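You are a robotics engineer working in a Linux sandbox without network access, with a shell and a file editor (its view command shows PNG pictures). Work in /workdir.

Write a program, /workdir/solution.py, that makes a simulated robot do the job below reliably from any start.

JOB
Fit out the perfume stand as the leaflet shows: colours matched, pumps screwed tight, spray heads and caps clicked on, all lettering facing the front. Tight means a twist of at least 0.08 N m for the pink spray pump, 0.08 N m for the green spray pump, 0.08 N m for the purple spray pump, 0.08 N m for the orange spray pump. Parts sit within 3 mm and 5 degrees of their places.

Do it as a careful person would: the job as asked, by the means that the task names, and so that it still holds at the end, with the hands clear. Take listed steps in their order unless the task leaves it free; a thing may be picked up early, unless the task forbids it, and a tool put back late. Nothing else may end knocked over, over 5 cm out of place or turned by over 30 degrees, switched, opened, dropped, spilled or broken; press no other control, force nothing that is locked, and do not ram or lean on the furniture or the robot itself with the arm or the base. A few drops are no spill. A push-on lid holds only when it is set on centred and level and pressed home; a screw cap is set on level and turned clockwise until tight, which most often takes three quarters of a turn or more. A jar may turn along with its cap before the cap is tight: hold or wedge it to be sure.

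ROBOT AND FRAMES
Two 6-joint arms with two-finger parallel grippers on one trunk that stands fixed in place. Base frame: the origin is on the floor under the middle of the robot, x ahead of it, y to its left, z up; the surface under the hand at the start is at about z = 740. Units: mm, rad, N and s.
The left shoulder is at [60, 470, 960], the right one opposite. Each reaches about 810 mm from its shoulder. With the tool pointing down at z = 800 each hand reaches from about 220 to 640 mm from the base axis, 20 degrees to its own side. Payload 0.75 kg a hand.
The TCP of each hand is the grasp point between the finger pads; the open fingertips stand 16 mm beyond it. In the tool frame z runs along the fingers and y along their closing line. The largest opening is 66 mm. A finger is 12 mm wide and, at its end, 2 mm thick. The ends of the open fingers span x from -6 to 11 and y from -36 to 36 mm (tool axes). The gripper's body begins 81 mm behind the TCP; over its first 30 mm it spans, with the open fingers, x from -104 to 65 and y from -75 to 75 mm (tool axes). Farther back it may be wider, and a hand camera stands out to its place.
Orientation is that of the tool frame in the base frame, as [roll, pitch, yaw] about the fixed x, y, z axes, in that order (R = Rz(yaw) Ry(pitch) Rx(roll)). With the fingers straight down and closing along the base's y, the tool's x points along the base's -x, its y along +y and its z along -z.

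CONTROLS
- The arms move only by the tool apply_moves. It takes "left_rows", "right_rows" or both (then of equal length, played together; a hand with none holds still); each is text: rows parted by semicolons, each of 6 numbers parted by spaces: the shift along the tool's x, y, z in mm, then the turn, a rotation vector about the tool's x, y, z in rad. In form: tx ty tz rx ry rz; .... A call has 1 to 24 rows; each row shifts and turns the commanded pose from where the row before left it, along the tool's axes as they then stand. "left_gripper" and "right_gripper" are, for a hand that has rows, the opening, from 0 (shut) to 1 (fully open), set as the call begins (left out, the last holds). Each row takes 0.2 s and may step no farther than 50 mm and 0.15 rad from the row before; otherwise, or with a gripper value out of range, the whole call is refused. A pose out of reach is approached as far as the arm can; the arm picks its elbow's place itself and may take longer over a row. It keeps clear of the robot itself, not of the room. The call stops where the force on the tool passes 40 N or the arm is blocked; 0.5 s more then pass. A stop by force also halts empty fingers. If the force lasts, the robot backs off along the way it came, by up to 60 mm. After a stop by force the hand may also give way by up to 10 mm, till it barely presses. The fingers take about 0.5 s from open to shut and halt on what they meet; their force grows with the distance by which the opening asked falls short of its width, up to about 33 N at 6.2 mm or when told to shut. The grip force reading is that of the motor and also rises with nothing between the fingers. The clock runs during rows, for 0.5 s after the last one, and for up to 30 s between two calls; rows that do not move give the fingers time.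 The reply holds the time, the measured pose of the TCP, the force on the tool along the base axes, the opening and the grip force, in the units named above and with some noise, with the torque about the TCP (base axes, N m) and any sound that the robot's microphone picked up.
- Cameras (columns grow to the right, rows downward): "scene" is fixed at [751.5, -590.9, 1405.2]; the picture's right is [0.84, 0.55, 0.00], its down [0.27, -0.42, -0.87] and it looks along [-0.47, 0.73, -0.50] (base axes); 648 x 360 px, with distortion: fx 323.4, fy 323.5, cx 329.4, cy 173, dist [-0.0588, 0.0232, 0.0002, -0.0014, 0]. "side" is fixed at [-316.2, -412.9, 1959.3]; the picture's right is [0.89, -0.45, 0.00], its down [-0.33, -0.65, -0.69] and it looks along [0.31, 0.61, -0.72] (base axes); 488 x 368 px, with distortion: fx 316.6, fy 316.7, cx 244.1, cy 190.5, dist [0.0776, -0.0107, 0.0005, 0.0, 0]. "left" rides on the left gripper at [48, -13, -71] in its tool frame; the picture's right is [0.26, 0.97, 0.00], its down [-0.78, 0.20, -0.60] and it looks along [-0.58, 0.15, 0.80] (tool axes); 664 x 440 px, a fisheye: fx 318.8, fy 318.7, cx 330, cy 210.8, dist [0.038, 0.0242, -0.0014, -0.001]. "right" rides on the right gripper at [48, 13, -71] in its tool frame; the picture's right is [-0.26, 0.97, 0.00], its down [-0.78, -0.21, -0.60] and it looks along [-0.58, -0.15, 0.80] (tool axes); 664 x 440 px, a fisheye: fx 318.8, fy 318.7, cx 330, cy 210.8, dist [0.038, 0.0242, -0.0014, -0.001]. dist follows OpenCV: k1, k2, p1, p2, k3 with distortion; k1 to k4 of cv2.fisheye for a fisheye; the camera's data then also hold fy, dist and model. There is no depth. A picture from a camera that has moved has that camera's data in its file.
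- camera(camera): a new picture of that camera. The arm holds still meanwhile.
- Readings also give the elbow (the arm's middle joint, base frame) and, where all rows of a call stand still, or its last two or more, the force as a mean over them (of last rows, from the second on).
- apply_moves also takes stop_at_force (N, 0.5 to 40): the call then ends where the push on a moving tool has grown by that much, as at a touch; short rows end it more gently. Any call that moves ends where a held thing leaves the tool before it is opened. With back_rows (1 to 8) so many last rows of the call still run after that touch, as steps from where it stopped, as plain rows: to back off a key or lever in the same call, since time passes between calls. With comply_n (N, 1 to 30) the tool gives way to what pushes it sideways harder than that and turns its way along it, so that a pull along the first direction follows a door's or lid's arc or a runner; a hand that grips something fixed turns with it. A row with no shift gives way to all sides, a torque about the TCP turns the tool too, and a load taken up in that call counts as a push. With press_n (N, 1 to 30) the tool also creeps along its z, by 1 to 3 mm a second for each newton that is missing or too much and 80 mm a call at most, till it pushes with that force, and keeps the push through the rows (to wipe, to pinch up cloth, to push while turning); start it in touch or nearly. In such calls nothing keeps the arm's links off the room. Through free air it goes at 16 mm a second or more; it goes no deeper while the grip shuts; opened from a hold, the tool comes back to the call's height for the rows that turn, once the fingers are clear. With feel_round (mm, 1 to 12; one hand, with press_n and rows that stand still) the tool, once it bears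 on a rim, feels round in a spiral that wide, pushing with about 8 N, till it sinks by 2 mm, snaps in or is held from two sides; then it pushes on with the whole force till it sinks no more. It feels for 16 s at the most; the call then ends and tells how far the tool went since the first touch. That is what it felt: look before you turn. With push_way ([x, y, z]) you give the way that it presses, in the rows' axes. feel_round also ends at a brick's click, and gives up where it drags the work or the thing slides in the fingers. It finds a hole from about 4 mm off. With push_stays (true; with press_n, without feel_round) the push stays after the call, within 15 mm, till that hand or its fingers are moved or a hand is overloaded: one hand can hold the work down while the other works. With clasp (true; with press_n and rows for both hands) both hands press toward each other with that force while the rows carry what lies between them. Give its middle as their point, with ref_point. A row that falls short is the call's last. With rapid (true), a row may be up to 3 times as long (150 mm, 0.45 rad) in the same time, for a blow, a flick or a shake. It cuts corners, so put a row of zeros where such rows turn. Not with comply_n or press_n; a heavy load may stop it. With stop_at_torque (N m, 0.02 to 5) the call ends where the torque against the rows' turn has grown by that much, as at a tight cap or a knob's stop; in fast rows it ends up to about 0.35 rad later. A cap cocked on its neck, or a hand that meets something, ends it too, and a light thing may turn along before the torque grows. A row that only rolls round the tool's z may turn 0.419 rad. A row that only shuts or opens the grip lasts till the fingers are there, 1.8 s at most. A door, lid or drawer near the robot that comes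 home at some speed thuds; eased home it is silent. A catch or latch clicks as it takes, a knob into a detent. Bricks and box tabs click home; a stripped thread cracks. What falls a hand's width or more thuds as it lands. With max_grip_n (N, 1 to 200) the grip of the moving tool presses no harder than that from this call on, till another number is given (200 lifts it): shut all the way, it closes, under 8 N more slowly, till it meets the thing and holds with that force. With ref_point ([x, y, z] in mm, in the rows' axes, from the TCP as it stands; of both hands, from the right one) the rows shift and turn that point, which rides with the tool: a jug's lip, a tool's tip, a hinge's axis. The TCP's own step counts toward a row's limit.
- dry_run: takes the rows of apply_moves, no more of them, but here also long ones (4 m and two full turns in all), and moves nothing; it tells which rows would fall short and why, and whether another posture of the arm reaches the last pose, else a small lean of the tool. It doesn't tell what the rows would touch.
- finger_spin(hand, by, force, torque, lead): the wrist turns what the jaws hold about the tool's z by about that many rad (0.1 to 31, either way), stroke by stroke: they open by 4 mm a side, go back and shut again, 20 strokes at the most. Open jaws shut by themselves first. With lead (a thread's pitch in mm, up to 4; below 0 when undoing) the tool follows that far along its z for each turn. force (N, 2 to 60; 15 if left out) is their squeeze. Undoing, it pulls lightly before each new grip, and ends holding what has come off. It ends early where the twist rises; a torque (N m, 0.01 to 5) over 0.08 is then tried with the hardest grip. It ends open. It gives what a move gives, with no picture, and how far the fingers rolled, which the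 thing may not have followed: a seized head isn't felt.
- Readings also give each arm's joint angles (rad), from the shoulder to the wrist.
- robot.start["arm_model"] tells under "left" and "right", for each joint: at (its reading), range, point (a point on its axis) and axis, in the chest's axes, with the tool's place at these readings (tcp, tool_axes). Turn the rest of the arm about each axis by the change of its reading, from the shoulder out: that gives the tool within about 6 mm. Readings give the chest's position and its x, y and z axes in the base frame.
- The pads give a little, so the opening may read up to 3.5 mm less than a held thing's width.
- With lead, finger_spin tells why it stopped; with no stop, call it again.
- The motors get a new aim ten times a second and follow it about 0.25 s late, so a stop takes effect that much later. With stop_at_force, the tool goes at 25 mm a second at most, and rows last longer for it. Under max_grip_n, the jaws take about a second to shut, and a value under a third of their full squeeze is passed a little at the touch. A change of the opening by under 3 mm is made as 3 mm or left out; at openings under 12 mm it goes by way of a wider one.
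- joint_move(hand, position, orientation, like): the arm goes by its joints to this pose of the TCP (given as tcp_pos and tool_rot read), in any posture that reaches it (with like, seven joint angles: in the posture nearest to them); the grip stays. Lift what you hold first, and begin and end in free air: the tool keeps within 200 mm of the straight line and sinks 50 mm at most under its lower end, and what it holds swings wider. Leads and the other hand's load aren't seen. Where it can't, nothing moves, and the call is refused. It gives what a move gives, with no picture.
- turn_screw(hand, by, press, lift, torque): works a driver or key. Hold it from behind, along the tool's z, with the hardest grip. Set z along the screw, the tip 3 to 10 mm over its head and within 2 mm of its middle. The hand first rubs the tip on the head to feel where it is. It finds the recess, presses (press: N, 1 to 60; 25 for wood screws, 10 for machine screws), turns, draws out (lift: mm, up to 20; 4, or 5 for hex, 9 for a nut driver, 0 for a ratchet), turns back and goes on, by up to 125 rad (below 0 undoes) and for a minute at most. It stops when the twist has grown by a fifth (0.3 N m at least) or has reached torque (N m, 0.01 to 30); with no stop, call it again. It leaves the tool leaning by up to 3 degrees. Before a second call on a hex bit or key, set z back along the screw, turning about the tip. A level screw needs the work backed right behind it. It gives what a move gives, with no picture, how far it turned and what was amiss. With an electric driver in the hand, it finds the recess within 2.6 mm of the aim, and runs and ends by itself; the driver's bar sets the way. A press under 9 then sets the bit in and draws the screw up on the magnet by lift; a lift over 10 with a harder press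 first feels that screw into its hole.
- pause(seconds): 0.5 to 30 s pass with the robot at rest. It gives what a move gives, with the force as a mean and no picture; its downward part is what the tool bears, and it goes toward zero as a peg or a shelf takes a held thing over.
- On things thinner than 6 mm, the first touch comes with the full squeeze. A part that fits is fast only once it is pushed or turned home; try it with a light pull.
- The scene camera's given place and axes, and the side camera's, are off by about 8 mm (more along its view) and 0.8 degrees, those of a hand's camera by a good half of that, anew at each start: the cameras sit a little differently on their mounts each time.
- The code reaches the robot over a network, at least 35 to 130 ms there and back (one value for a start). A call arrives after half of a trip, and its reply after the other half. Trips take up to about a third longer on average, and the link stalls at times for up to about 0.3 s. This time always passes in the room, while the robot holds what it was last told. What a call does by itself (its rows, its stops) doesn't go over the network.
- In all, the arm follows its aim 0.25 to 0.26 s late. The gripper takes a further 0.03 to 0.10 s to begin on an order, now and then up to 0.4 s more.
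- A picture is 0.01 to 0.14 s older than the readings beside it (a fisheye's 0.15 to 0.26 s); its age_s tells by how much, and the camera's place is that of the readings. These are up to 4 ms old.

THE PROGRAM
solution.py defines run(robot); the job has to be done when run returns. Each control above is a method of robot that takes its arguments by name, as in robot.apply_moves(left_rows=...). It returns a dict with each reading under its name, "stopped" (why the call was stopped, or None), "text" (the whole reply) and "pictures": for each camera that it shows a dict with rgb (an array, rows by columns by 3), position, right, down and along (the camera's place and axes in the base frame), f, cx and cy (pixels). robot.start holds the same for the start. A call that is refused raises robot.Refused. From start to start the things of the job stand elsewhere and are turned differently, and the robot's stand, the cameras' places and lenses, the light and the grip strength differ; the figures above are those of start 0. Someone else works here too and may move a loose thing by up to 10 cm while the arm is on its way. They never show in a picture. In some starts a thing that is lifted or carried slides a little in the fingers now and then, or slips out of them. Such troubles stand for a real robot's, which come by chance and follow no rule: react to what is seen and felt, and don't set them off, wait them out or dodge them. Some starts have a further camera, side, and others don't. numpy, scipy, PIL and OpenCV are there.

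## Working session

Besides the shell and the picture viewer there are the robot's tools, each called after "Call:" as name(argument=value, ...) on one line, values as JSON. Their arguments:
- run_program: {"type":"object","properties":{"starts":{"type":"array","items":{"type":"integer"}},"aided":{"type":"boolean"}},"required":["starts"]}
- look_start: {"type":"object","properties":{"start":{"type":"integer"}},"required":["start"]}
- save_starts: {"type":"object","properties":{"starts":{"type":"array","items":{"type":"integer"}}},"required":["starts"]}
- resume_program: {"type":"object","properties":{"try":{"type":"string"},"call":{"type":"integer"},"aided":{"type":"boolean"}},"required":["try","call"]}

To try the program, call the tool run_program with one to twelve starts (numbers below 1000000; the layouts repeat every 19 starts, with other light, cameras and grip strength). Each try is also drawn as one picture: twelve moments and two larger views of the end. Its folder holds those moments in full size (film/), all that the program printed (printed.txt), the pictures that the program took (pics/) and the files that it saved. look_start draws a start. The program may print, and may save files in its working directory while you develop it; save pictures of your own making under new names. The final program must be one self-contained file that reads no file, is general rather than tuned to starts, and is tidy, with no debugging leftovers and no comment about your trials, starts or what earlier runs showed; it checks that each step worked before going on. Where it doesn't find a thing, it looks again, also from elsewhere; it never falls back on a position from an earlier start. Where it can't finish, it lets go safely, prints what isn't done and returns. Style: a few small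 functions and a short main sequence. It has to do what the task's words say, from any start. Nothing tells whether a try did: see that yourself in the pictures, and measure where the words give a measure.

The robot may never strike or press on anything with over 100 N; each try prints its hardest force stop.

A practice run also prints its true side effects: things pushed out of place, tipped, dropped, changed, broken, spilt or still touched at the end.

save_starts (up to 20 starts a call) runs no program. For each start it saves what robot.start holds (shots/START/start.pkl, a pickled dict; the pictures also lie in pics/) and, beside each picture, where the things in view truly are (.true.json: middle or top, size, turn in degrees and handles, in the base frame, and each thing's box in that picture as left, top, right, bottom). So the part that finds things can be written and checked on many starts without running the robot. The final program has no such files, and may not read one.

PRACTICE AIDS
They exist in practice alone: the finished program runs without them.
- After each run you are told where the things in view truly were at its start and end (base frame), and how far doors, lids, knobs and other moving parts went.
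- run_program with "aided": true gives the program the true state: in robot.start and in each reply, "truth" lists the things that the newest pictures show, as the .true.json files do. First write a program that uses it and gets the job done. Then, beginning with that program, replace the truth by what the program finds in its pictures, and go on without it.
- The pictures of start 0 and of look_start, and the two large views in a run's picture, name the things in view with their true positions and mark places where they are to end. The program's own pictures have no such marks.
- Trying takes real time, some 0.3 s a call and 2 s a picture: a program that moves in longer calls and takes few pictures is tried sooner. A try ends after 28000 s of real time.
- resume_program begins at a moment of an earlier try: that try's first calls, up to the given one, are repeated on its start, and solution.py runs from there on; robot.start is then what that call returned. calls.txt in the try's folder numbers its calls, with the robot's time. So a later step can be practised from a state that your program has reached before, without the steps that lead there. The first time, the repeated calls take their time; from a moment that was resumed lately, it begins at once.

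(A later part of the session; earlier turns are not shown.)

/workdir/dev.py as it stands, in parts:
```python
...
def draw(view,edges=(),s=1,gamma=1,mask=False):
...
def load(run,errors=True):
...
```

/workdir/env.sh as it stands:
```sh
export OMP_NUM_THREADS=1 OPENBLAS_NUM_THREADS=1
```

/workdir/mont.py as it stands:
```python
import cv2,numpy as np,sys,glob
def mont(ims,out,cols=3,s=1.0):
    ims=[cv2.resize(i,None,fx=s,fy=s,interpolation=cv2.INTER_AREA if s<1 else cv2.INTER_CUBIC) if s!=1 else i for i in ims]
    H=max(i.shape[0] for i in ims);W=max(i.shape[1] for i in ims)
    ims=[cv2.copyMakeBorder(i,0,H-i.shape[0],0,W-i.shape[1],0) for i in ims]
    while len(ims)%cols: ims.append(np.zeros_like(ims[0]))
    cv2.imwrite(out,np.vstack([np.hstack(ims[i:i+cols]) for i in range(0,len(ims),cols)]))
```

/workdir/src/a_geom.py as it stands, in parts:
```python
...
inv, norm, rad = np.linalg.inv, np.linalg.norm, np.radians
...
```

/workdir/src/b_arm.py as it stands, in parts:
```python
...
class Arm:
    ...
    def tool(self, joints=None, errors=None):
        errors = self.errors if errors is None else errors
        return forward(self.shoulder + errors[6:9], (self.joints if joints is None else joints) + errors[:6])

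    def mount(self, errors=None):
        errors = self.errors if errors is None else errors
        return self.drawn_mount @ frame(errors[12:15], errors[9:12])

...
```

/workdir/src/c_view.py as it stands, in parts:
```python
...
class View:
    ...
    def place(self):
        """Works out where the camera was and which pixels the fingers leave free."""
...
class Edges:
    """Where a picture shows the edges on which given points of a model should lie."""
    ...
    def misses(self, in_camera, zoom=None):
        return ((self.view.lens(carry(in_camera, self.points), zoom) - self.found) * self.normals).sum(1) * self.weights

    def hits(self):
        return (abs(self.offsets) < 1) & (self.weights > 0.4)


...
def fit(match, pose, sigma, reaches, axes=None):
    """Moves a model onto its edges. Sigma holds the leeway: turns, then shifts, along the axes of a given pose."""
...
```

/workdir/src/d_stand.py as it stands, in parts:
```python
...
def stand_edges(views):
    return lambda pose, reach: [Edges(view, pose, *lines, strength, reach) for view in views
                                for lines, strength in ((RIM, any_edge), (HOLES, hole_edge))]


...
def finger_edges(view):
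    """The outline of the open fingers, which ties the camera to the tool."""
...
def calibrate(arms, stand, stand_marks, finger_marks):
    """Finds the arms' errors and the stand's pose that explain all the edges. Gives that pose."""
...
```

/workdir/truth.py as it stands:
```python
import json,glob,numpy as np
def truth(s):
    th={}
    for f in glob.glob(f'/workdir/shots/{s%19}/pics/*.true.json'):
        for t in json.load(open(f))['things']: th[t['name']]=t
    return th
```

Call:
run_program(starts=[19,21,22,24,28,29,30,33,35,37], aided=true)

```text
start 19: the program ran to its end; ended at 103 s after 59 calls; force stops 0; side effects: none; picture: runs/010_start19/film.png
truly, at the start (base frame, mm): tester stand middle [395.0, 93.0, 755.0], turned 110.0 degrees; pink perfume bottle middle [543.0, 400.0, 775.0], turned -121.0 degrees; green perfume bottle middle [356.0, 369.0, 783.0], turned -77.0 degrees; purple perfume bottle middle [480.0, 330.0, 783.0], turned 9.0 degrees; orange perfume bottle middle [368.0, 310.0, 783.0], turned -134.0 degrees; name plate middle [315.0, 358.0, 760.0], turned -91.0 degrees; pink spray pump middle [490.0, -138.0, 791.0], turned -90.0 degrees; pink spray head middle [350.0, -228.0, 755.0], turned -90.0 degrees; pink perfume cap middle [415.0, -183.0, 767.0], turned -90.0 degrees; green spray pump middle [490.0, -228.0, 791.0], turned -90.0 degrees; green spray head middle [350.0, -93.0, 755.0], turned -90.0 degrees; green perfume cap middle [415.0, -138.0, 767.0], turned -90.0 degrees; purple spray pump middle [490.0, -93.0, 791.0], turned -90.0 degrees; purple spray head middle [350.0, -182.0, 755.0], turned -90.0 degrees; purple perfume cap middle [415.0, -228.0, 767.0], turned -90.0 degrees; orange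 spray pump middle [490.0, -183.0, 791.0], turned -90.0 degrees
truly, at the end (base frame, mm): tester stand middle [395.0, 93.0, 755.0], turned 110.0 degrees; pink perfume bottle middle [543.0, 400.0, 775.0], turned -121.0 degrees; green perfume bottle middle [356.0, 369.0, 783.0], turned -77.0 degrees; purple perfume bottle middle [480.0, 330.0, 783.0], turned 9.0 degrees; orange perfume bottle middle [368.0, 310.0, 783.0], turned -134.0 degrees; name plate middle [315.0, 358.0, 760.0], turned -91.0 degrees; pink spray pump middle [490.0, -138.0, 791.0], turned -90.0 degrees; pink spray head middle [350.0, -228.0, 755.0], turned -90.0 degrees; pink perfume cap middle [415.0, -183.0, 767.0], turned -90.0 degrees; green spray pump middle [490.0, -228.0, 791.0], turned -90.0 degrees; green spray head middle [350.0, -93.0, 755.0], turned -90.0 degrees; green perfume cap middle [415.0, -138.0, 767.0], turned -90.0 degrees; purple spray pump middle [490.0, -93.0, 791.0], turned -90.0 degrees; purple spray head middle [350.0, -182.0, 755.0], turned -90.0 degrees; purple perfume cap middle [415.0, -228.0, 767.0], turned -90.0 degrees; orange spray pump middle [490.0, -183.0, 791.0], turned -90.0 degrees
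[393.9   94.31 770.  ] 109.9 28

start 21: the program ran to its end; ended at 98 s after 55 calls; force stops 0; side effects: none; picture: runs/010_start21/film.png
truly, at the start (base frame, mm): tester stand middle [498.0, 52.0, 755.0], turned 85.0 degrees; pink perfume bottle middle [642.0, 319.0, 775.0], turned -39.0 degrees; green perfume bottle middle [379.0, 408.0, 756.0], turned 121.0 degrees; purple perfume bottle middle [544.0, 229.0, 783.0], turned -68.0 degrees; orange perfume bottle middle [447.0, 218.0, 783.0], turned -4.0 degrees; name plate middle [362.0, 268.0, 760.0], turned -89.0 degrees; pink spray pump middle [540.0, -187.0, 791.0], turned -90.0 degrees; pink spray head middle [400.0, -278.0, 755.0], turned -90.0 degrees; pink perfume cap middle [465.0, -233.0, 767.0], turned -90.0 degrees; green spray pump middle [540.0, -278.0, 791.0], turned -90.0 degrees; green spray head middle [400.0, -143.0, 755.0], turned -90.0 degrees; green perfume cap middle [465.0, -188.0, 767.0], turned -90.0 degrees; purple spray pump middle [540.0, -143.0, 791.0], turned -90.0 degrees; purple spray head middle [400.0, -233.0, 755.0], turned -90.0 degrees; purple perfume cap middle [481.0, -294.0, 761.0], turned 149.0 degrees; orange spray pump middle [540.0, -233.0, 791.0], turned -90.0 degrees
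truly, at the end (base frame, mm): tester stand middle [498.0, 52.0, 755.0], turned 85.0 degrees; pink perfume bottle middle [642.0, 319.0, 775.0], turned -39.0 degrees; green perfume bottle middle [379.0, 408.0, 756.0], turned 121.0 degrees; purple perfume bottle middle [544.0, 229.0, 783.0], turned -68.0 degrees; orange perfume bottle middle [447.0, 218.0, 783.0], turned -4.0 degrees; name plate middle [362.0, 268.0, 760.0], turned -89.0 degrees; pink spray pump middle [540.0, -187.0, 791.0], turned -90.0 degrees; pink spray head middle [400.0, -278.0, 755.0], turned -90.0 degrees; pink perfume cap middle [465.0, -233.0, 767.0], turned -90.0 degrees; green spray pump middle [540.0, -278.0, 791.0], turned -90.0 degrees; green spray head middle [400.0, -143.0, 755.0], turned -90.0 degrees; green perfume cap middle [465.0, -188.0, 767.0], turned -90.0 degrees; purple spray pump middle [540.0, -143.0, 791.0], turned -90.0 degrees; purple spray head middle [400.0, -233.0, 755.0], turned -90.0 degrees; purple perfume cap middle [481.0, -294.0, 761.0], turned 149.0 degrees; orange spray pump middle [540.0, -233.0, 791.0], turned -90.0 degrees
[496.49  52.39 770.  ] 84.8 26

start 22: the program ran to its end; ended at 103 s after 59 calls; force stops 0; side effects: none; picture: runs/010_start22/film.png
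truly, at the start (base frame, mm): tester stand middle [323.0, -9.0, 755.0], turned -113.0 degrees; pink perfume bottle middle [481.0, 288.0, 775.0], turned 153.0 degrees; green perfume bottle middle [269.0, 273.0, 783.0], turned 46.0 degrees; purple perfume bottle middle [394.0, 189.0, 783.0], turned -95.0 degrees; orange perfume bottle middle [248.0, 102.0, 756.0], turned -22.0 degrees; name plate middle [235.0, 231.0, 760.0], turned -86.0 degrees; pink spray pump middle [390.0, -237.0, 791.0], turned -90.0 degrees; pink spray head middle [249.0, -346.0, 755.0], turned -115.0 degrees; pink perfume cap middle [315.0, -282.0, 767.0], turned -90.0 degrees; green spray pump middle [390.0, -327.0, 791.0], turned -90.0 degrees; green spray head middle [250.0, -192.0, 755.0], turned -90.0 degrees; green perfume cap middle [315.0, -237.0, 767.0], turned -90.0 degrees; purple spray pump middle [390.0, -192.0, 791.0], turned -90.0 degrees; purple spray head middle [250.0, -282.0, 755.0], turned -90.0 degrees; purple perfume cap middle [315.0, -327.0, 767.0], turned -90.0 degrees; orange spray pump middle [390.0, -282.0, 791.0], turned -90.0 degrees
truly, at the end (base frame, mm): tester stand middle [323.0, -9.0, 755.0], turned -113.0 degrees; pink perfume bottle middle [481.0, 288.0, 775.0], turned 153.0 degrees; green perfume bottle middle [269.0, 273.0, 783.0], turned 46.0 degrees; purple perfume bottle middle [394.0, 189.0, 783.0], turned -95.0 degrees; orange perfume bottle middle [248.0, 102.0, 756.0], turned -22.0 degrees; name plate middle [235.0, 231.0, 760.0], turned -86.0 degrees; pink spray pump middle [390.0, -237.0, 791.0], turned -90.0 degrees; pink spray head middle [249.0, -346.0, 755.0], turned -115.0 degrees; pink perfume cap middle [315.0, -282.0, 767.0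], turned -90.0 degrees; green spray pump middle [390.0, -327.0, 791.0], turned -90.0 degrees; green spray head middle [250.0, -192.0, 755.0], turned -90.0 degrees; green perfume cap middle [315.0, -237.0, 767.0], turned -90.0 degrees; purple spray pump middle [390.0, -192.0, 791.0], turned -90.0 degrees; purple spray head middle [250.0, -282.0, 755.0], turned -90.0 degrees; purple perfume cap middle [315.0, -327.0, 767.0], turned -90.0 degrees; orange spray pump middle [390.0, -282.0, 791.0], turned -90.0 degrees
[323.06  -8.02 770.  ] -113.3 28

start 24: the program ran to its end; ended at 101 s after 59 calls; force stops 0; side effects: none; picture: runs/010_start24/film.png
truly, at the start (base frame, mm): tester stand middle [367.0, 44.0, 755.0], turned -95.0 degrees; pink perfume bottle middle [490.0, 370.0, 756.0], turned 100.0 degrees; green perfume bottle middle [280.0, 343.0, 783.0], turned -80.0 degrees; purple perfume bottle middle [425.0, 235.0, 783.0], turned 143.0 degrees; orange perfume bottle middle [278.0, 187.0, 756.0], turned -24.0 degrees; name plate middle [236.0, 309.0, 760.0], turned -91.0 degrees; pink spray pump middle [384.0, -175.0, 791.0], turned -88.0 degrees; pink spray head middle [236.0, -276.0, 755.0], turned -38.0 degrees; pink perfume cap middle [310.0, -222.0, 767.0], turned -88.0 degrees; green spray pump middle [387.0, -265.0, 791.0], turned -88.0 degrees; green spray head middle [243.0, -134.0, 755.0], turned -88.0 degrees; green perfume cap middle [309.0, -177.0, 767.0], turned -88.0 degrees; purple spray pump middle [383.0, -130.0, 791.0], turned -88.0 degrees; purple spray head middle [245.0, -224.0, 755.0], turned -88.0 degrees; purple perfume cap middle [312.0, -267.0, 767.0], turned -88.0 degrees; orange spray pump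 middle [385.0, -220.0, 791.0], turned -88.0 degrees
truly, at the end (base frame, mm): tester stand middle [367.0, 44.0, 755.0], turned -95.0 degrees; pink perfume bottle middle [490.0, 370.0, 756.0], turned 100.0 degrees; green perfume bottle middle [280.0, 343.0, 783.0], turned -80.0 degrees; purple perfume bottle middle [425.0, 235.0, 783.0], turned 143.0 degrees; orange perfume bottle middle [278.0, 187.0, 756.0], turned -24.0 degrees; name plate middle [236.0, 309.0, 760.0], turned -91.0 degrees; pink spray pump middle [384.0, -175.0, 791.0], turned -88.0 degrees; pink spray head middle [236.0, -276.0, 755.0], turned -38.0 degrees; pink perfume cap middle [310.0, -222.0, 767.0], turned -88.0 degrees; green spray pump middle [387.0, -265.0, 791.0], turned -88.0 degrees; green spray head middle [243.0, -134.0, 755.0], turned -88.0 degrees; green perfume cap middle [309.0, -177.0, 767.0], turned -88.0 degrees; purple spray pump middle [383.0, -130.0, 791.0], turned -88.0 degrees; purple spray head middle [245.0, -224.0, 755.0], turned -88.0 degrees; purple perfume cap middle [312.0, -267.0, 767.0], turned -88.0 degrees; orange spray pump middle [385.0, -220.0, 791.0], turned -88.0 degrees
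[364.55  44.46 770.  ] -94.5 28

start 28: the program ran to its end; ended at 105 s after 60 calls; force stops 0; side effects: none; picture: runs/010_start28/film.png
truly, at the start (base frame, mm): tester stand middle [475.0, 56.0, 755.0], turned -98.0 degrees; pink perfume bottle middle [639.0, 304.0, 775.0], turned 159.0 degrees; green perfume bottle middle [422.0, 346.0, 783.0], turned 11.0 degrees; purple perfume bottle middle [602.0, 220.0, 756.0], turned 49.0 degrees; orange perfume bottle middle [429.0, 280.0, 783.0], turned -107.0 degrees; name plate middle [366.0, 326.0, 760.0], turned -100.0 degrees; pink spray pump middle [483.0, -172.0, 761.0], turned -142.0 degrees; pink spray head middle [394.0, -261.0, 755.0], turned -160.0 degrees; pink perfume cap middle [444.0, -214.0, 767.0], turned -92.0 degrees; green spray pump middle [518.0, -261.0, 791.0], turned -92.0 degrees; green spray head middle [382.0, -122.0, 755.0], turned -92.0 degrees; green perfume cap middle [446.0, -169.0, 767.0], turned -92.0 degrees; purple spray pump middle [522.0, -126.0, 791.0], turned -92.0 degrees; purple spray head middle [379.0, -212.0, 755.0], turned -92.0 degrees; purple perfume cap middle [443.0, -259.0, 767.0], turned -92.0 degrees; orange spray pump middle [519.0, -216.0, 791.0], turned -92.0 degrees
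truly, at the end (base frame, mm): tester stand middle [475.0, 56.0, 755.0], turned -98.0 degrees; pink perfume bottle middle [639.0, 304.0, 775.0], turned 159.0 degrees; green perfume bottle middle [422.0, 346.0, 783.0], turned 11.0 degrees; purple perfume bottle middle [602.0, 220.0, 756.0], turned 49.0 degrees; orange perfume bottle middle [429.0, 280.0, 783.0], turned -107.0 degrees; name plate middle [366.0, 326.0, 760.0], turned -100.0 degrees; pink spray pump middle [483.0, -172.0, 761.0], turned -142.0 degrees; pink spray head middle [394.0, -261.0, 755.0], turned -160.0 degrees; pink perfume cap middle [444.0, -214.0, 767.0], turned -92.0 degrees; green spray pump middle [518.0, -261.0, 791.0], turned -92.0 degrees; green spray head middle [382.0, -122.0, 755.0], turned -92.0 degrees; green perfume cap middle [446.0, -169.0, 767.0], turned -92.0 degrees; purple spray pump middle [522.0, -126.0, 791.0], turned -92.0 degrees; purple spray head middle [379.0, -212.0, 755.0], turned -92.0 degrees; purple perfume cap middle [443.0, -259.0, 767.0], turned -92.0 degrees; orange spray pump middle [519.0, -216.0, 791.0], turned -92.0 degrees
[473.4  59.7 770. ] -97.9 28

start 29: the program ran to its end; ended at 106 s after 59 calls; force stops 0; side effects: none; picture: runs/010_start29/film.png
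truly, at the start (base frame, mm): tester stand middle [316.0, 55.0, 755.0], turned -140.0 degrees; pink perfume bottle middle [401.0, 330.0, 783.0], turned 121.0 degrees; green perfume bottle middle [291.0, 401.0, 756.0], turned 167.0 degrees; purple perfume bottle middle [445.0, 247.0, 756.0], turned -89.0 degrees; orange perfume bottle middle [243.0, 300.0, 783.0], turned 79.0 degrees; name plate middle [209.0, 286.0, 760.0], turned -92.0 degrees; pink spray pump middle [390.0, -188.0, 791.0], turned -90.0 degrees; pink spray head middle [250.0, -278.0, 755.0], turned -90.0 degrees; pink perfume cap middle [315.0, -233.0, 767.0], turned -90.0 degrees; green spray pump middle [390.0, -278.0, 791.0], turned -90.0 degrees; green spray head middle [250.0, -143.0, 755.0], turned -90.0 degrees; green perfume cap middle [315.0, -188.0, 767.0], turned -90.0 degrees; purple spray pump middle [356.0, -112.0, 753.0], turned 156.0 degrees; purple spray head middle [250.0, -233.0, 755.0], turned -90.0 degrees; purple perfume cap middle [315.0, -278.0, 767.0], turned -90.0 degrees; orange spray pump middle [390.0, -233.0, 791.0], turned -90.0 degrees
truly, at the end (base frame, mm): tester stand middle [316.0, 55.0, 755.0], turned -140.0 degrees; pink perfume bottle middle [401.0, 330.0, 783.0], turned 121.0 degrees; green perfume bottle middle [291.0, 401.0, 756.0], turned 167.0 degrees; purple perfume bottle middle [445.0, 247.0, 756.0], turned -89.0 degrees; orange perfume bottle middle [243.0, 300.0, 783.0], turned 79.0 degrees; name plate middle [209.0, 286.0, 760.0], turned -92.0 degrees; pink spray pump middle [390.0, -188.0, 791.0], turned -90.0 degrees; pink spray head middle [250.0, -278.0, 755.0], turned -90.0 degrees; pink perfume cap middle [315.0, -233.0, 767.0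], turned -90.0 degrees; green spray pump middle [390.0, -278.0, 791.0], turned -90.0 degrees; green spray head middle [250.0, -143.0, 755.0], turned -90.0 degrees; green perfume cap middle [315.0, -188.0, 767.0], turned -90.0 degrees; purple spray pump middle [356.0, -112.0, 753.0], turned 156.0 degrees; purple spray head middle [250.0, -233.0, 755.0], turned -90.0 degrees; purple perfume cap middle [315.0, -278.0, 767.0], turned -90.0 degrees; orange spray pump middle [390.0, -233.0, 791.0], turned -90.0 degrees
[318.19  52.86 770.  ] -139.9 28

start 30: the program ran to its end; ended at 94 s after 55 calls; force stops 0; side effects: none; picture: runs/010_start30/film.png
truly, at the start (base frame, mm): tester stand middle [452.0, 92.0, 755.0], turned 102.0 degrees; pink perfume bottle middle [643.0, 391.0, 775.0], turned 45.0 degrees; green perfume bottle middle [376.0, 419.0, 783.0], turned -176.0 degrees; purple perfume bottle middle [491.0, 254.0, 756.0], turned -153.0 degrees; orange perfume bottle middle [383.0, 301.0, 783.0], turned -142.0 degrees; name plate middle [313.0, 327.0, 760.0], turned -74.0 degrees; pink spray pump middle [474.0, -141.0, 791.0], turned -91.0 degrees; pink spray head middle [333.0, -229.0, 755.0], turned -91.0 degrees; pink perfume cap middle [398.0, -185.0, 767.0], turned -91.0 degrees; green spray pump middle [473.0, -231.0, 791.0], turned -91.0 degrees; green spray head middle [335.0, -94.0, 755.0], turned -91.0 degrees; green perfume cap middle [399.0, -140.0, 767.0], turned -91.0 degrees; purple spray pump middle [447.0, -92.0, 763.0], turned -113.0 degrees; purple spray head middle [333.0, -184.0, 755.0], turned -91.0 degrees; purple perfume cap middle [398.0, -230.0, 767.0], turned -91.0 degrees; orange spray pump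 middle [473.0, -186.0, 791.0], turned -91.0 degrees
truly, at the end (base frame, mm): tester stand middle [452.0, 92.0, 755.0], turned 102.0 degrees; pink perfume bottle middle [643.0, 391.0, 775.0], turned 45.0 degrees; green perfume bottle middle [376.0, 419.0, 783.0], turned -176.0 degrees; purple perfume bottle middle [491.0, 254.0, 756.0], turned -153.0 degrees; orange perfume bottle middle [383.0, 301.0, 783.0], turned -142.0 degrees; name plate middle [313.0, 327.0, 760.0], turned -74.0 degrees; pink spray pump middle [474.0, -141.0, 791.0], turned -91.0 degrees; pink spray head middle [333.0, -229.0, 755.0], turned -91.0 degrees; pink perfume cap middle [398.0, -185.0, 767.0], turned -91.0 degrees; green spray pump middle [473.0, -231.0, 791.0], turned -91.0 degrees; green spray head middle [335.0, -94.0, 755.0], turned -91.0 degrees; green perfume cap middle [399.0, -140.0, 767.0], turned -91.0 degrees; purple spray pump middle [447.0, -92.0, 763.0], turned -113.0 degrees; purple spray head middle [333.0, -184.0, 755.0], turned -91.0 degrees; purple perfume cap middle [398.0, -230.0, 767.0], turned -91.0 degrees; orange spray pump middle [473.0, -186.0, 791.0], turned -91.0 degrees
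[454.1   98.13 770.  ] 102.9 26

start 33: the program ran to its end; ended at 105 s after 59 calls; force stops 0; side effects: none; picture: runs/010_start33/film.png
truly, at the start (base frame, mm): tester stand middle [456.0, -10.0, 755.0], turned -79.0 degrees; pink perfume bottle middle [578.0, 122.0, 775.0], turned 130.0 degrees; green perfume bottle middle [451.0, 381.0, 756.0], turned 22.0 degrees; purple perfume bottle middle [668.0, 286.0, 775.0], turned 108.0 degrees; orange perfume bottle middle [423.0, 223.0, 783.0], turned -164.0 degrees; name plate middle [385.0, 240.0, 760.0], turned -90.0 degrees; pink spray pump middle [540.0, -237.0, 791.0], turned -90.0 degrees; pink spray head middle [400.0, -327.0, 755.0], turned -90.0 degrees; pink perfume cap middle [465.0, -282.0, 767.0], turned -90.0 degrees; green spray pump middle [540.0, -327.0, 791.0], turned -90.0 degrees; green spray head middle [400.0, -192.0, 755.0], turned -90.0 degrees; green perfume cap middle [465.0, -237.0, 767.0], turned -90.0 degrees; purple spray pump middle [540.0, -192.0, 791.0], turned -90.0 degrees; purple spray head middle [400.0, -282.0, 755.0], turned -90.0 degrees; purple perfume cap middle [465.0, -327.0, 767.0], turned -90.0 degrees; orange spray pump middle [540.0, -282.0, 791.0], turned -90.0 degrees
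truly, at the end (base frame, mm): tester stand middle [456.0, -10.0, 755.0], turned -79.0 degrees; pink perfume bottle middle [578.0, 122.0, 775.0], turned 130.0 degrees; green perfume bottle middle [451.0, 381.0, 756.0], turned 22.0 degrees; purple perfume bottle middle [668.0, 286.0, 775.0], turned 108.0 degrees; orange perfume bottle middle [423.0, 223.0, 783.0], turned -164.0 degrees; name plate middle [385.0, 240.0, 760.0], turned -90.0 degrees; pink spray pump middle [540.0, -237.0, 791.0], turned -90.0 degrees; pink spray head middle [400.0, -327.0, 755.0], turned -90.0 degrees; pink perfume cap middle [465.0, -282.0, 767.0], turned -90.0 degrees; green spray pump middle [540.0, -327.0, 791.0], turned -90.0 degrees; green spray head middle [400.0, -192.0, 755.0], turned -90.0 degrees; green perfume cap middle [465.0, -237.0, 767.0], turned -90.0 degrees; purple spray pump middle [540.0, -192.0, 791.0], turned -90.0 degrees; purple spray head middle [400.0, -282.0, 755.0], turned -90.0 degrees; purple perfume cap middle [465.0, -327.0, 767.0], turned -90.0 degrees; orange spray pump middle [540.0, -282.0, 791.0], turned -90.0 degrees
[451.53 -12.08 770.  ] -78.5 28

start 35: the program ran to its end; ended at 107 s after 59 calls; force stops 0; side effects: none; picture: runs/010_start35/film.png
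truly, at the start (base frame, mm): tester stand middle [308.0, -8.0, 755.0], turned -116.0 degrees; pink perfume bottle middle [464.0, 306.0, 775.0], turned 167.0 degrees; green perfume bottle middle [303.0, 296.0, 783.0], turned -20.0 degrees; purple perfume bottle middle [374.0, 259.0, 783.0], turned 74.0 degrees; orange perfume bottle middle [305.0, 205.0, 783.0], turned -97.0 degrees; name plate middle [235.0, 240.0, 760.0], turned -90.0 degrees; pink spray pump middle [390.0, -237.0, 791.0], turned -90.0 degrees; pink spray head middle [250.0, -328.0, 755.0], turned -90.0 degrees; pink perfume cap middle [315.0, -283.0, 767.0], turned -90.0 degrees; green spray pump middle [390.0, -328.0, 791.0], turned -90.0 degrees; green spray head middle [250.0, -193.0, 755.0], turned -90.0 degrees; green perfume cap middle [315.0, -238.0, 767.0], turned -90.0 degrees; purple spray pump middle [390.0, -193.0, 791.0], turned -90.0 degrees; purple spray head middle [250.0, -283.0, 755.0], turned -90.0 degrees; purple perfume cap middle [316.0, -344.0, 761.0], turned 166.0 degrees; orange spray pump middle [390.0, -283.0, 791.0], turned -90.0 degrees
truly, at the end (base frame, mm): tester stand middle [308.0, -8.0, 755.0], turned -116.0 degrees; pink perfume bottle middle [464.0, 306.0, 775.0], turned 167.0 degrees; green perfume bottle middle [303.0, 296.0, 783.0], turned -20.0 degrees; purple perfume bottle middle [374.0, 259.0, 783.0], turned 74.0 degrees; orange perfume bottle middle [305.0, 205.0, 783.0], turned -97.0 degrees; name plate middle [235.0, 240.0, 760.0], turned -90.0 degrees; pink spray pump middle [390.0, -237.0, 791.0], turned -90.0 degrees; pink spray head middle [250.0, -328.0, 755.0], turned -90.0 degrees; pink perfume cap middle [315.0, -283.0, 767.0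], turned -90.0 degrees; green spray pump middle [390.0, -328.0, 791.0], turned -90.0 degrees; green spray head middle [250.0, -193.0, 755.0], turned -90.0 degrees; green perfume cap middle [315.0, -238.0, 767.0], turned -90.0 degrees; purple spray pump middle [390.0, -193.0, 791.0], turned -90.0 degrees; purple spray head middle [250.0, -283.0, 755.0], turned -90.0 degrees; purple perfume cap middle [316.0, -344.0, 761.0], turned 166.0 degrees; orange spray pump middle [390.0, -283.0, 791.0], turned -90.0 degrees
[312.37  -6.98 770.  ] -115.3 28

start 37: the program ran to its end; ended at 104 s after 60 calls; force stops 0; side effects: none; picture: runs/010_start37/film.png
truly, at the start (base frame, mm): tester stand middle [344.0, -81.0, 755.0], turned 159.0 degrees; pink perfume bottle middle [472.0, 82.0, 775.0], turned 165.0 degrees; green perfume bottle middle [327.0, 84.0, 756.0], turned 82.0 degrees; purple perfume bottle middle [510.0, 283.0, 756.0], turned -69.0 degrees; orange perfume bottle middle [336.0, 240.0, 783.0], turned 128.0 degrees; name plate middle [263.0, 215.0, 760.0], turned -95.0 degrees; pink spray pump middle [432.0, -278.0, 791.0], turned -89.0 degrees; pink spray head middle [294.0, -371.0, 755.0], turned -89.0 degrees; pink perfume cap middle [358.0, -325.0, 767.0], turned -89.0 degrees; green spray pump middle [434.0, -368.0, 791.0], turned -89.0 degrees; green spray head middle [283.0, -228.0, 755.0], turned -137.0 degrees; green perfume cap middle [357.0, -280.0, 767.0], turned -89.0 degrees; purple spray pump middle [432.0, -233.0, 791.0], turned -89.0 degrees; purple spray head middle [293.0, -326.0, 755.0], turned -89.0 degrees; purple perfume cap middle [359.0, -370.0, 767.0], turned -89.0 degrees; orange spray pump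 middle [433.0, -323.0, 791.0], turned -89.0 degrees
truly, at the end (base frame, mm): tester stand middle [344.0, -81.0, 755.0], turned 159.0 degrees; pink perfume bottle middle [472.0, 82.0, 775.0], turned 165.0 degrees; green perfume bottle middle [327.0, 84.0, 756.0], turned 82.0 degrees; purple perfume bottle middle [510.0, 283.0, 756.0], turned -69.0 degrees; orange perfume bottle middle [336.0, 240.0, 783.0], turned 128.0 degrees; name plate middle [263.0, 215.0, 760.0], turned -95.0 degrees; pink spray pump middle [432.0, -278.0, 791.0], turned -89.0 degrees; pink spray head middle [294.0, -371.0, 755.0], turned -89.0 degrees; pink perfume cap middle [358.0, -325.0, 767.0], turned -89.0 degrees; green spray pump middle [434.0, -368.0, 791.0], turned -89.0 degrees; green spray head middle [283.0, -228.0, 755.0], turned -137.0 degrees; green perfume cap middle [357.0, -280.0, 767.0], turned -89.0 degrees; purple spray pump middle [432.0, -233.0, 791.0], turned -89.0 degrees; purple spray head middle [293.0, -326.0, 755.0], turned -89.0 degrees; purple perfume cap middle [359.0, -370.0, 767.0], turned -89.0 degrees; orange spray pump middle [433.0, -323.0, 791.0], turned -89.0 degrees
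[355.04 -85.65 770.  ] 158.5 28
```

```bash
cd /workdir; . env.sh; cat > t9.py <<'E'
from dev import *
for s in (37,30,33,28):
    D,arms,views=load(f'010_start{s}');A=list(arms.values());tr=D['truth']['tester stand'];st=D['stand']
    print(s,'truth',tr['centre'][:2],'got',st[:2,3]);print('  ',np.degrees(A[0].errors[:6]),A[0].errors[6:12],A[0].errors[15]*100,'|',np.degrees(A[1].errors[:6]),A[1].errors[6:12],A[1].errors[15]*100)
    fm=[finger_edges(v) for v in views[:12]]
    for it in range(2):
        sm=[];res=[]
        for v in views:
            v.place();P,ed,sd=fit(stand_edges([v]),st,[.003]*3+[3]*3,(6,4,2,2))
            if ed[1].hits().sum()>70 and ed[1].hits().sum()>.6*ed[1].free.sum(): sm+=ed;res.append((v.arm.side[0],round(float(norm(P[:3,3]-st[:3,3])),1)))
        print('  ',' '.join(f'{a}{b}' for a,b in res))
        st=calibrate(A,st,sm,fm);print('   ->',st[:2,3],np.degrees(A[0].errors[:6]),np.degrees(A[1].errors[:6]))
E
timeout 550 python t9.py
```

```text
37 truth [344.0, -81.0] got [355.04 -85.65]
   [ 1.26 -0.52  0.06 -4.65 -2.73 -0.33] [ 0.03  2.08  0.5  -4.2  -4.25  7.05] 0.41584379693073176 | [-0.74  0.07 -0.14  0.48 -1.72  2.69] [-0.03 -2.08  1.28  4.72 -4.79  7.6 ] 0.0602910152969018
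   l0.9 l1.2 r0.7 r0.4 r0.2 r0.1 r0.2 r0.2 r0.5 r0.2 r0.6 r0.4 l0.5 l0.1 l1.7 l0.6 l0.6 l0.4 l0.3
   -> [355.04 -85.66] [ 1.27 -0.53  0.09 -4.66 -2.75 -0.32] [-0.74  0.07 -0.14  0.48 -1.72  2.7 ]
   l0.9 l1.3 r0.7 r0.4 r0.2 r0.1 r0.2 r0.2 r0.5 r0.2 r0.6 r0.4 l0.5 l0.1 l1.8 l0.6 l0.6 l0.4 l0.3
   -> [355.04 -85.66] [ 1.26 -0.53  0.09 -4.66 -2.75 -0.32] [-0.74  0.07 -0.14  0.48 -1.72  2.7 ]
30 truth [452.0, 92.0] got [454.1   98.13]
   [ 0.82 -0.07  0.11  0.03  1.06  2.07] [0.09 0.38 0.6  3.4  0.69 2.98] -0.19236859577519422 | [ 0.62 -0.11 -0.48  0.65 -1.99  1.82] [-0.09 -0.38 -2.99 -3.06 -4.13  5.46] -0.18945947730983353
   l0.3 l0.4 l0.4 l0.4 r0.4 r0.3 r0.3 r0.2 r1.0 r0.7 r0.4 r0.4 l0.1 l0.5 l0.5 l0.3 l0.3 l0.3 l0.6 l0.3
   -> [454.19  98.13] [ 0.83 -0.09  0.1   0.03  1.08  2.1 ] [ 0.62 -0.11 -0.48  0.65 -1.98  1.82]
   l0.4 l0.3 l0.3 l0.4 r0.4 r0.3 r0.3 r0.2 r1.0 r0.7 r0.4 r0.4 l0.1 l0.5 l0.4 l0.3 l0.3 l0.3 l0.6 l0.3
   -> [454.19  98.14] [ 0.83 -0.09  0.1   0.03  1.08  2.1 ] [ 0.62 -0.11 -0.48  0.65 -1.98  1.82]
33 truth [456.0, -10.0] got [451.53 -12.08]
   [ 0.5  -0.15  0.52 -1.92  1.06 -0.22] [0.09 0.84 2.34 0.63 4.22 0.63] -0.3351401168601794 | [ 0.94 -0.28  0.02 -2.82  1.45  1.83] [-0.09 -0.84 -3.33 -3.64  2.67  3.16] -0.40414055304397256
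   l0.4 l0.9 l0.5 r0.8 r0.4 r0.3 r0.4 r0.4 r0.9 r0.5 r0.9 r0.5 r0.6 r0.4 l0.4 l0.3 l0.3 l0.3 l0.6 l0.5 l0.2 l0.5
   -> [451.5 -12.1] [ 0.5  -0.16  0.52 -1.93  1.05 -0.21] [ 0.95 -0.28  0.02 -2.81  1.45  1.82]
   l0.4 l0.8 l0.5 r0.7 r0.4 r0.4 r0.4 r0.4 r0.9 r0.5 r0.9 r0.5 r0.6 r0.4 l0.4 l0.3 l0.3 l0.3 l0.6 l0.5 l0.2 l0.5
   -> [451.5 -12.1] [ 0.5  -0.16  0.52 -1.93  1.05 -0.21] [ 0.95 -0.28  0.02 -2.81  1.45  1.82]
28 truth [475.0, 56.0] got [473.4  59.7]
   [ 0.44  0.49 -0.62  0.53  2.02 -3.14] [ 0.04  0.64 -0.49  0.64  2.64 -7.46] -1.0162826763372295 | [ 0.22 -0.35  0.33  0.86 -0.92  2.28] [-0.04 -0.64  0.67 -4.83 -1.05 16.87] -0.09613044555927243
   l0.3 l2.0 l0.8 r0.8 r0.8 r0.6 r0.2 r0.4 r0.2 r0.8 r0.3 r0.5 r0.1 r0.4 l0.2 l6.0 l1.1 l0.8 l0.5 l0.5 l1.0 l0.9
   -> [473.39  59.72] [ 0.44  0.49 -0.62  0.53  2.02 -3.13] [ 0.22 -0.36  0.36  0.86 -0.94  2.28]
   l0.3 l2.0 l0.8 r0.8 r0.9 r0.7 r0.2 r0.4 r0.2 r0.8 r0.3 r0.5 r0.1 r0.4 l0.2 l6.0 l1.2 l0.8 l0.5 l0.5 l1.0 l0.9
   -> [473.39  59.73] [ 0.44  0.49 -0.62  0.53  2.02 -3.13] [ 0.22 -0.36  0.36  0.86 -0.94  2.28]
```

```bash
cd /workdir; . env.sh; cat > t9.py <<'E'
from dev import *
o=[]
for s in (19,21,22,24,28,29,30,33,35,37):
    D,arms,views=load(f'010_start{s}');A=list(arms.values());st=D['stand']
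    fm=[finger_edges(v) for v in views[:12]]
    sm=[];res=[]
    for v in views:
        P,ed,sd=fit(stand_edges([v]),st,[.003]*3+[3]*3,(6,4,2,2))
        if ed[1].hits().sum()>70 and ed[1].hits().sum()>.6*ed[1].free.sum(): sm+=ed
    e0=[a.errors.copy() for a in A]
    fr=[[round(float(np.sqrt(np.mean(e.misses(inv(a.mount()))**2))),1) for e in fm if e.view.arm is a][::2] for a in A]
    if s in(28,37):
        for e in fm[::6]:
            v=e.view;E=Edges(v,v.arm.tool(v.joints),e.points,np.roll(e.points,1,0)-e.points,any_edge,2,np.ones_like(v.free));o.append(draw(v,[E],1,.6))
    s2=calibrate(A,st,sm,[])
    print(s,'with',e0[0][9:12],e0[1][9:12],'without',A[0].errors[9:12],A[1].errors[9:12],'zoom',np.r_[e0[0][15],e0[1][15]]*100,fr,s2[:2,3]-D['truth']['tester stand']['centre'][:2])
mont(o,'v/a.png',2)
E
timeout 550 python t9.py
```

```text
19 with [ 4.33 -4.74 -2.69] [ 6.9  -3.27  9.62] without [ 4.9  -4.15 -2.79] [ 6.98 -2.21  7.38] zoom [-0.22 -0.26] [[0.3, 0.3, 0.4], [0.3, 0.2, 0.3]] [-1.13  0.94]
21 with [ 3.56  1.73 13.03] [-2.53  3.8  -1.67] without [ 3.55  2.66 12.13] [-2.19  5.55 -2.55] zoom [-0.27  0.06] [[0.3, 0.2, 0.4], [0.3, 0.4, 0.3]] [-1.55  0.17]
22 with [-0.27 -6.39  3.66] [ 6.38 -0.02  2.13] without [-0.6  -4.35  1.87] [ 6.39 -0.15  0.06] zoom [-0.66 -0.27] [[0.3, 0.4, 0.3], [0.4, 0.3, 0.3]] [0.51 0.85]
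24 with [ 0.01  0.12 -7.83] [ 0.15 -2.93  0.56] without [ 0.02  0.61 -8.21] [ 0.74 -2.49 -2.37] zoom [-0.27 -0.14] [[0.2, 0.3, 0.3], [0.3, 0.2, 0.3]] [-2.39  0.15]
28 with [ 0.64  2.64 -7.46] [-4.83 -1.05 16.87] without [  1.21   3.04 -12.81] [-4.31 -0.19 16.41] zoom [-1.02 -0.1 ] [[0.3, 0.2, 0.8], [0.2, 0.2, 0.3]] [-1.78  3.91]
29 with [ 1.67 -2.7  -4.2 ] [-0.99 -0.17  4.29] without [ 1.31 -2.67 -5.17] [-0.97 -0.14  2.72] zoom [-0.66 -0.  ] [[0.2, 0.3, 0.3], [0.4, 0.2, 0.4]] [ 2.34 -2.2 ]
30 with [3.4  0.69 2.98] [-3.06 -4.13  5.46] without [3.81 1.15 1.51] [-2.35 -3.36  4.55] zoom [-0.19 -0.19] [[0.3, 0.3, 0.3], [0.3, 0.3, 0.3]] [2.17 6.08]
33 with [0.63 4.22 0.63] [-3.64  2.67  3.16] without [-0.15  6.17 -1.43] [-3.36  5.08  0.75] zoom [-0.34 -0.4 ] [[10.8, 0.3, 0.4], [0.2, 0.2, 0.3]] [-4.54 -2.05]
35 with [-1.82  1.24  5.41] [ 2.24 -6.29 -6.19] without [-1.37  2.06  4.82] [ 2.98 -5.49 -6.68] zoom [-0.23 -0.21] [[0.3, 0.2, 0.3], [0.3, 0.2, 0.3]] [4.17 1.03]
37 with [-4.2  -4.25  7.05] [ 4.72 -4.79  7.6 ] without [-3.32 -2.89  5.72] [ 4.69 -4.77  6.36] zoom [0.42 0.06] [[0.3, 0.3, 0.3], [0.3, 0.2, 0.3]] [11.19 -4.71]
```

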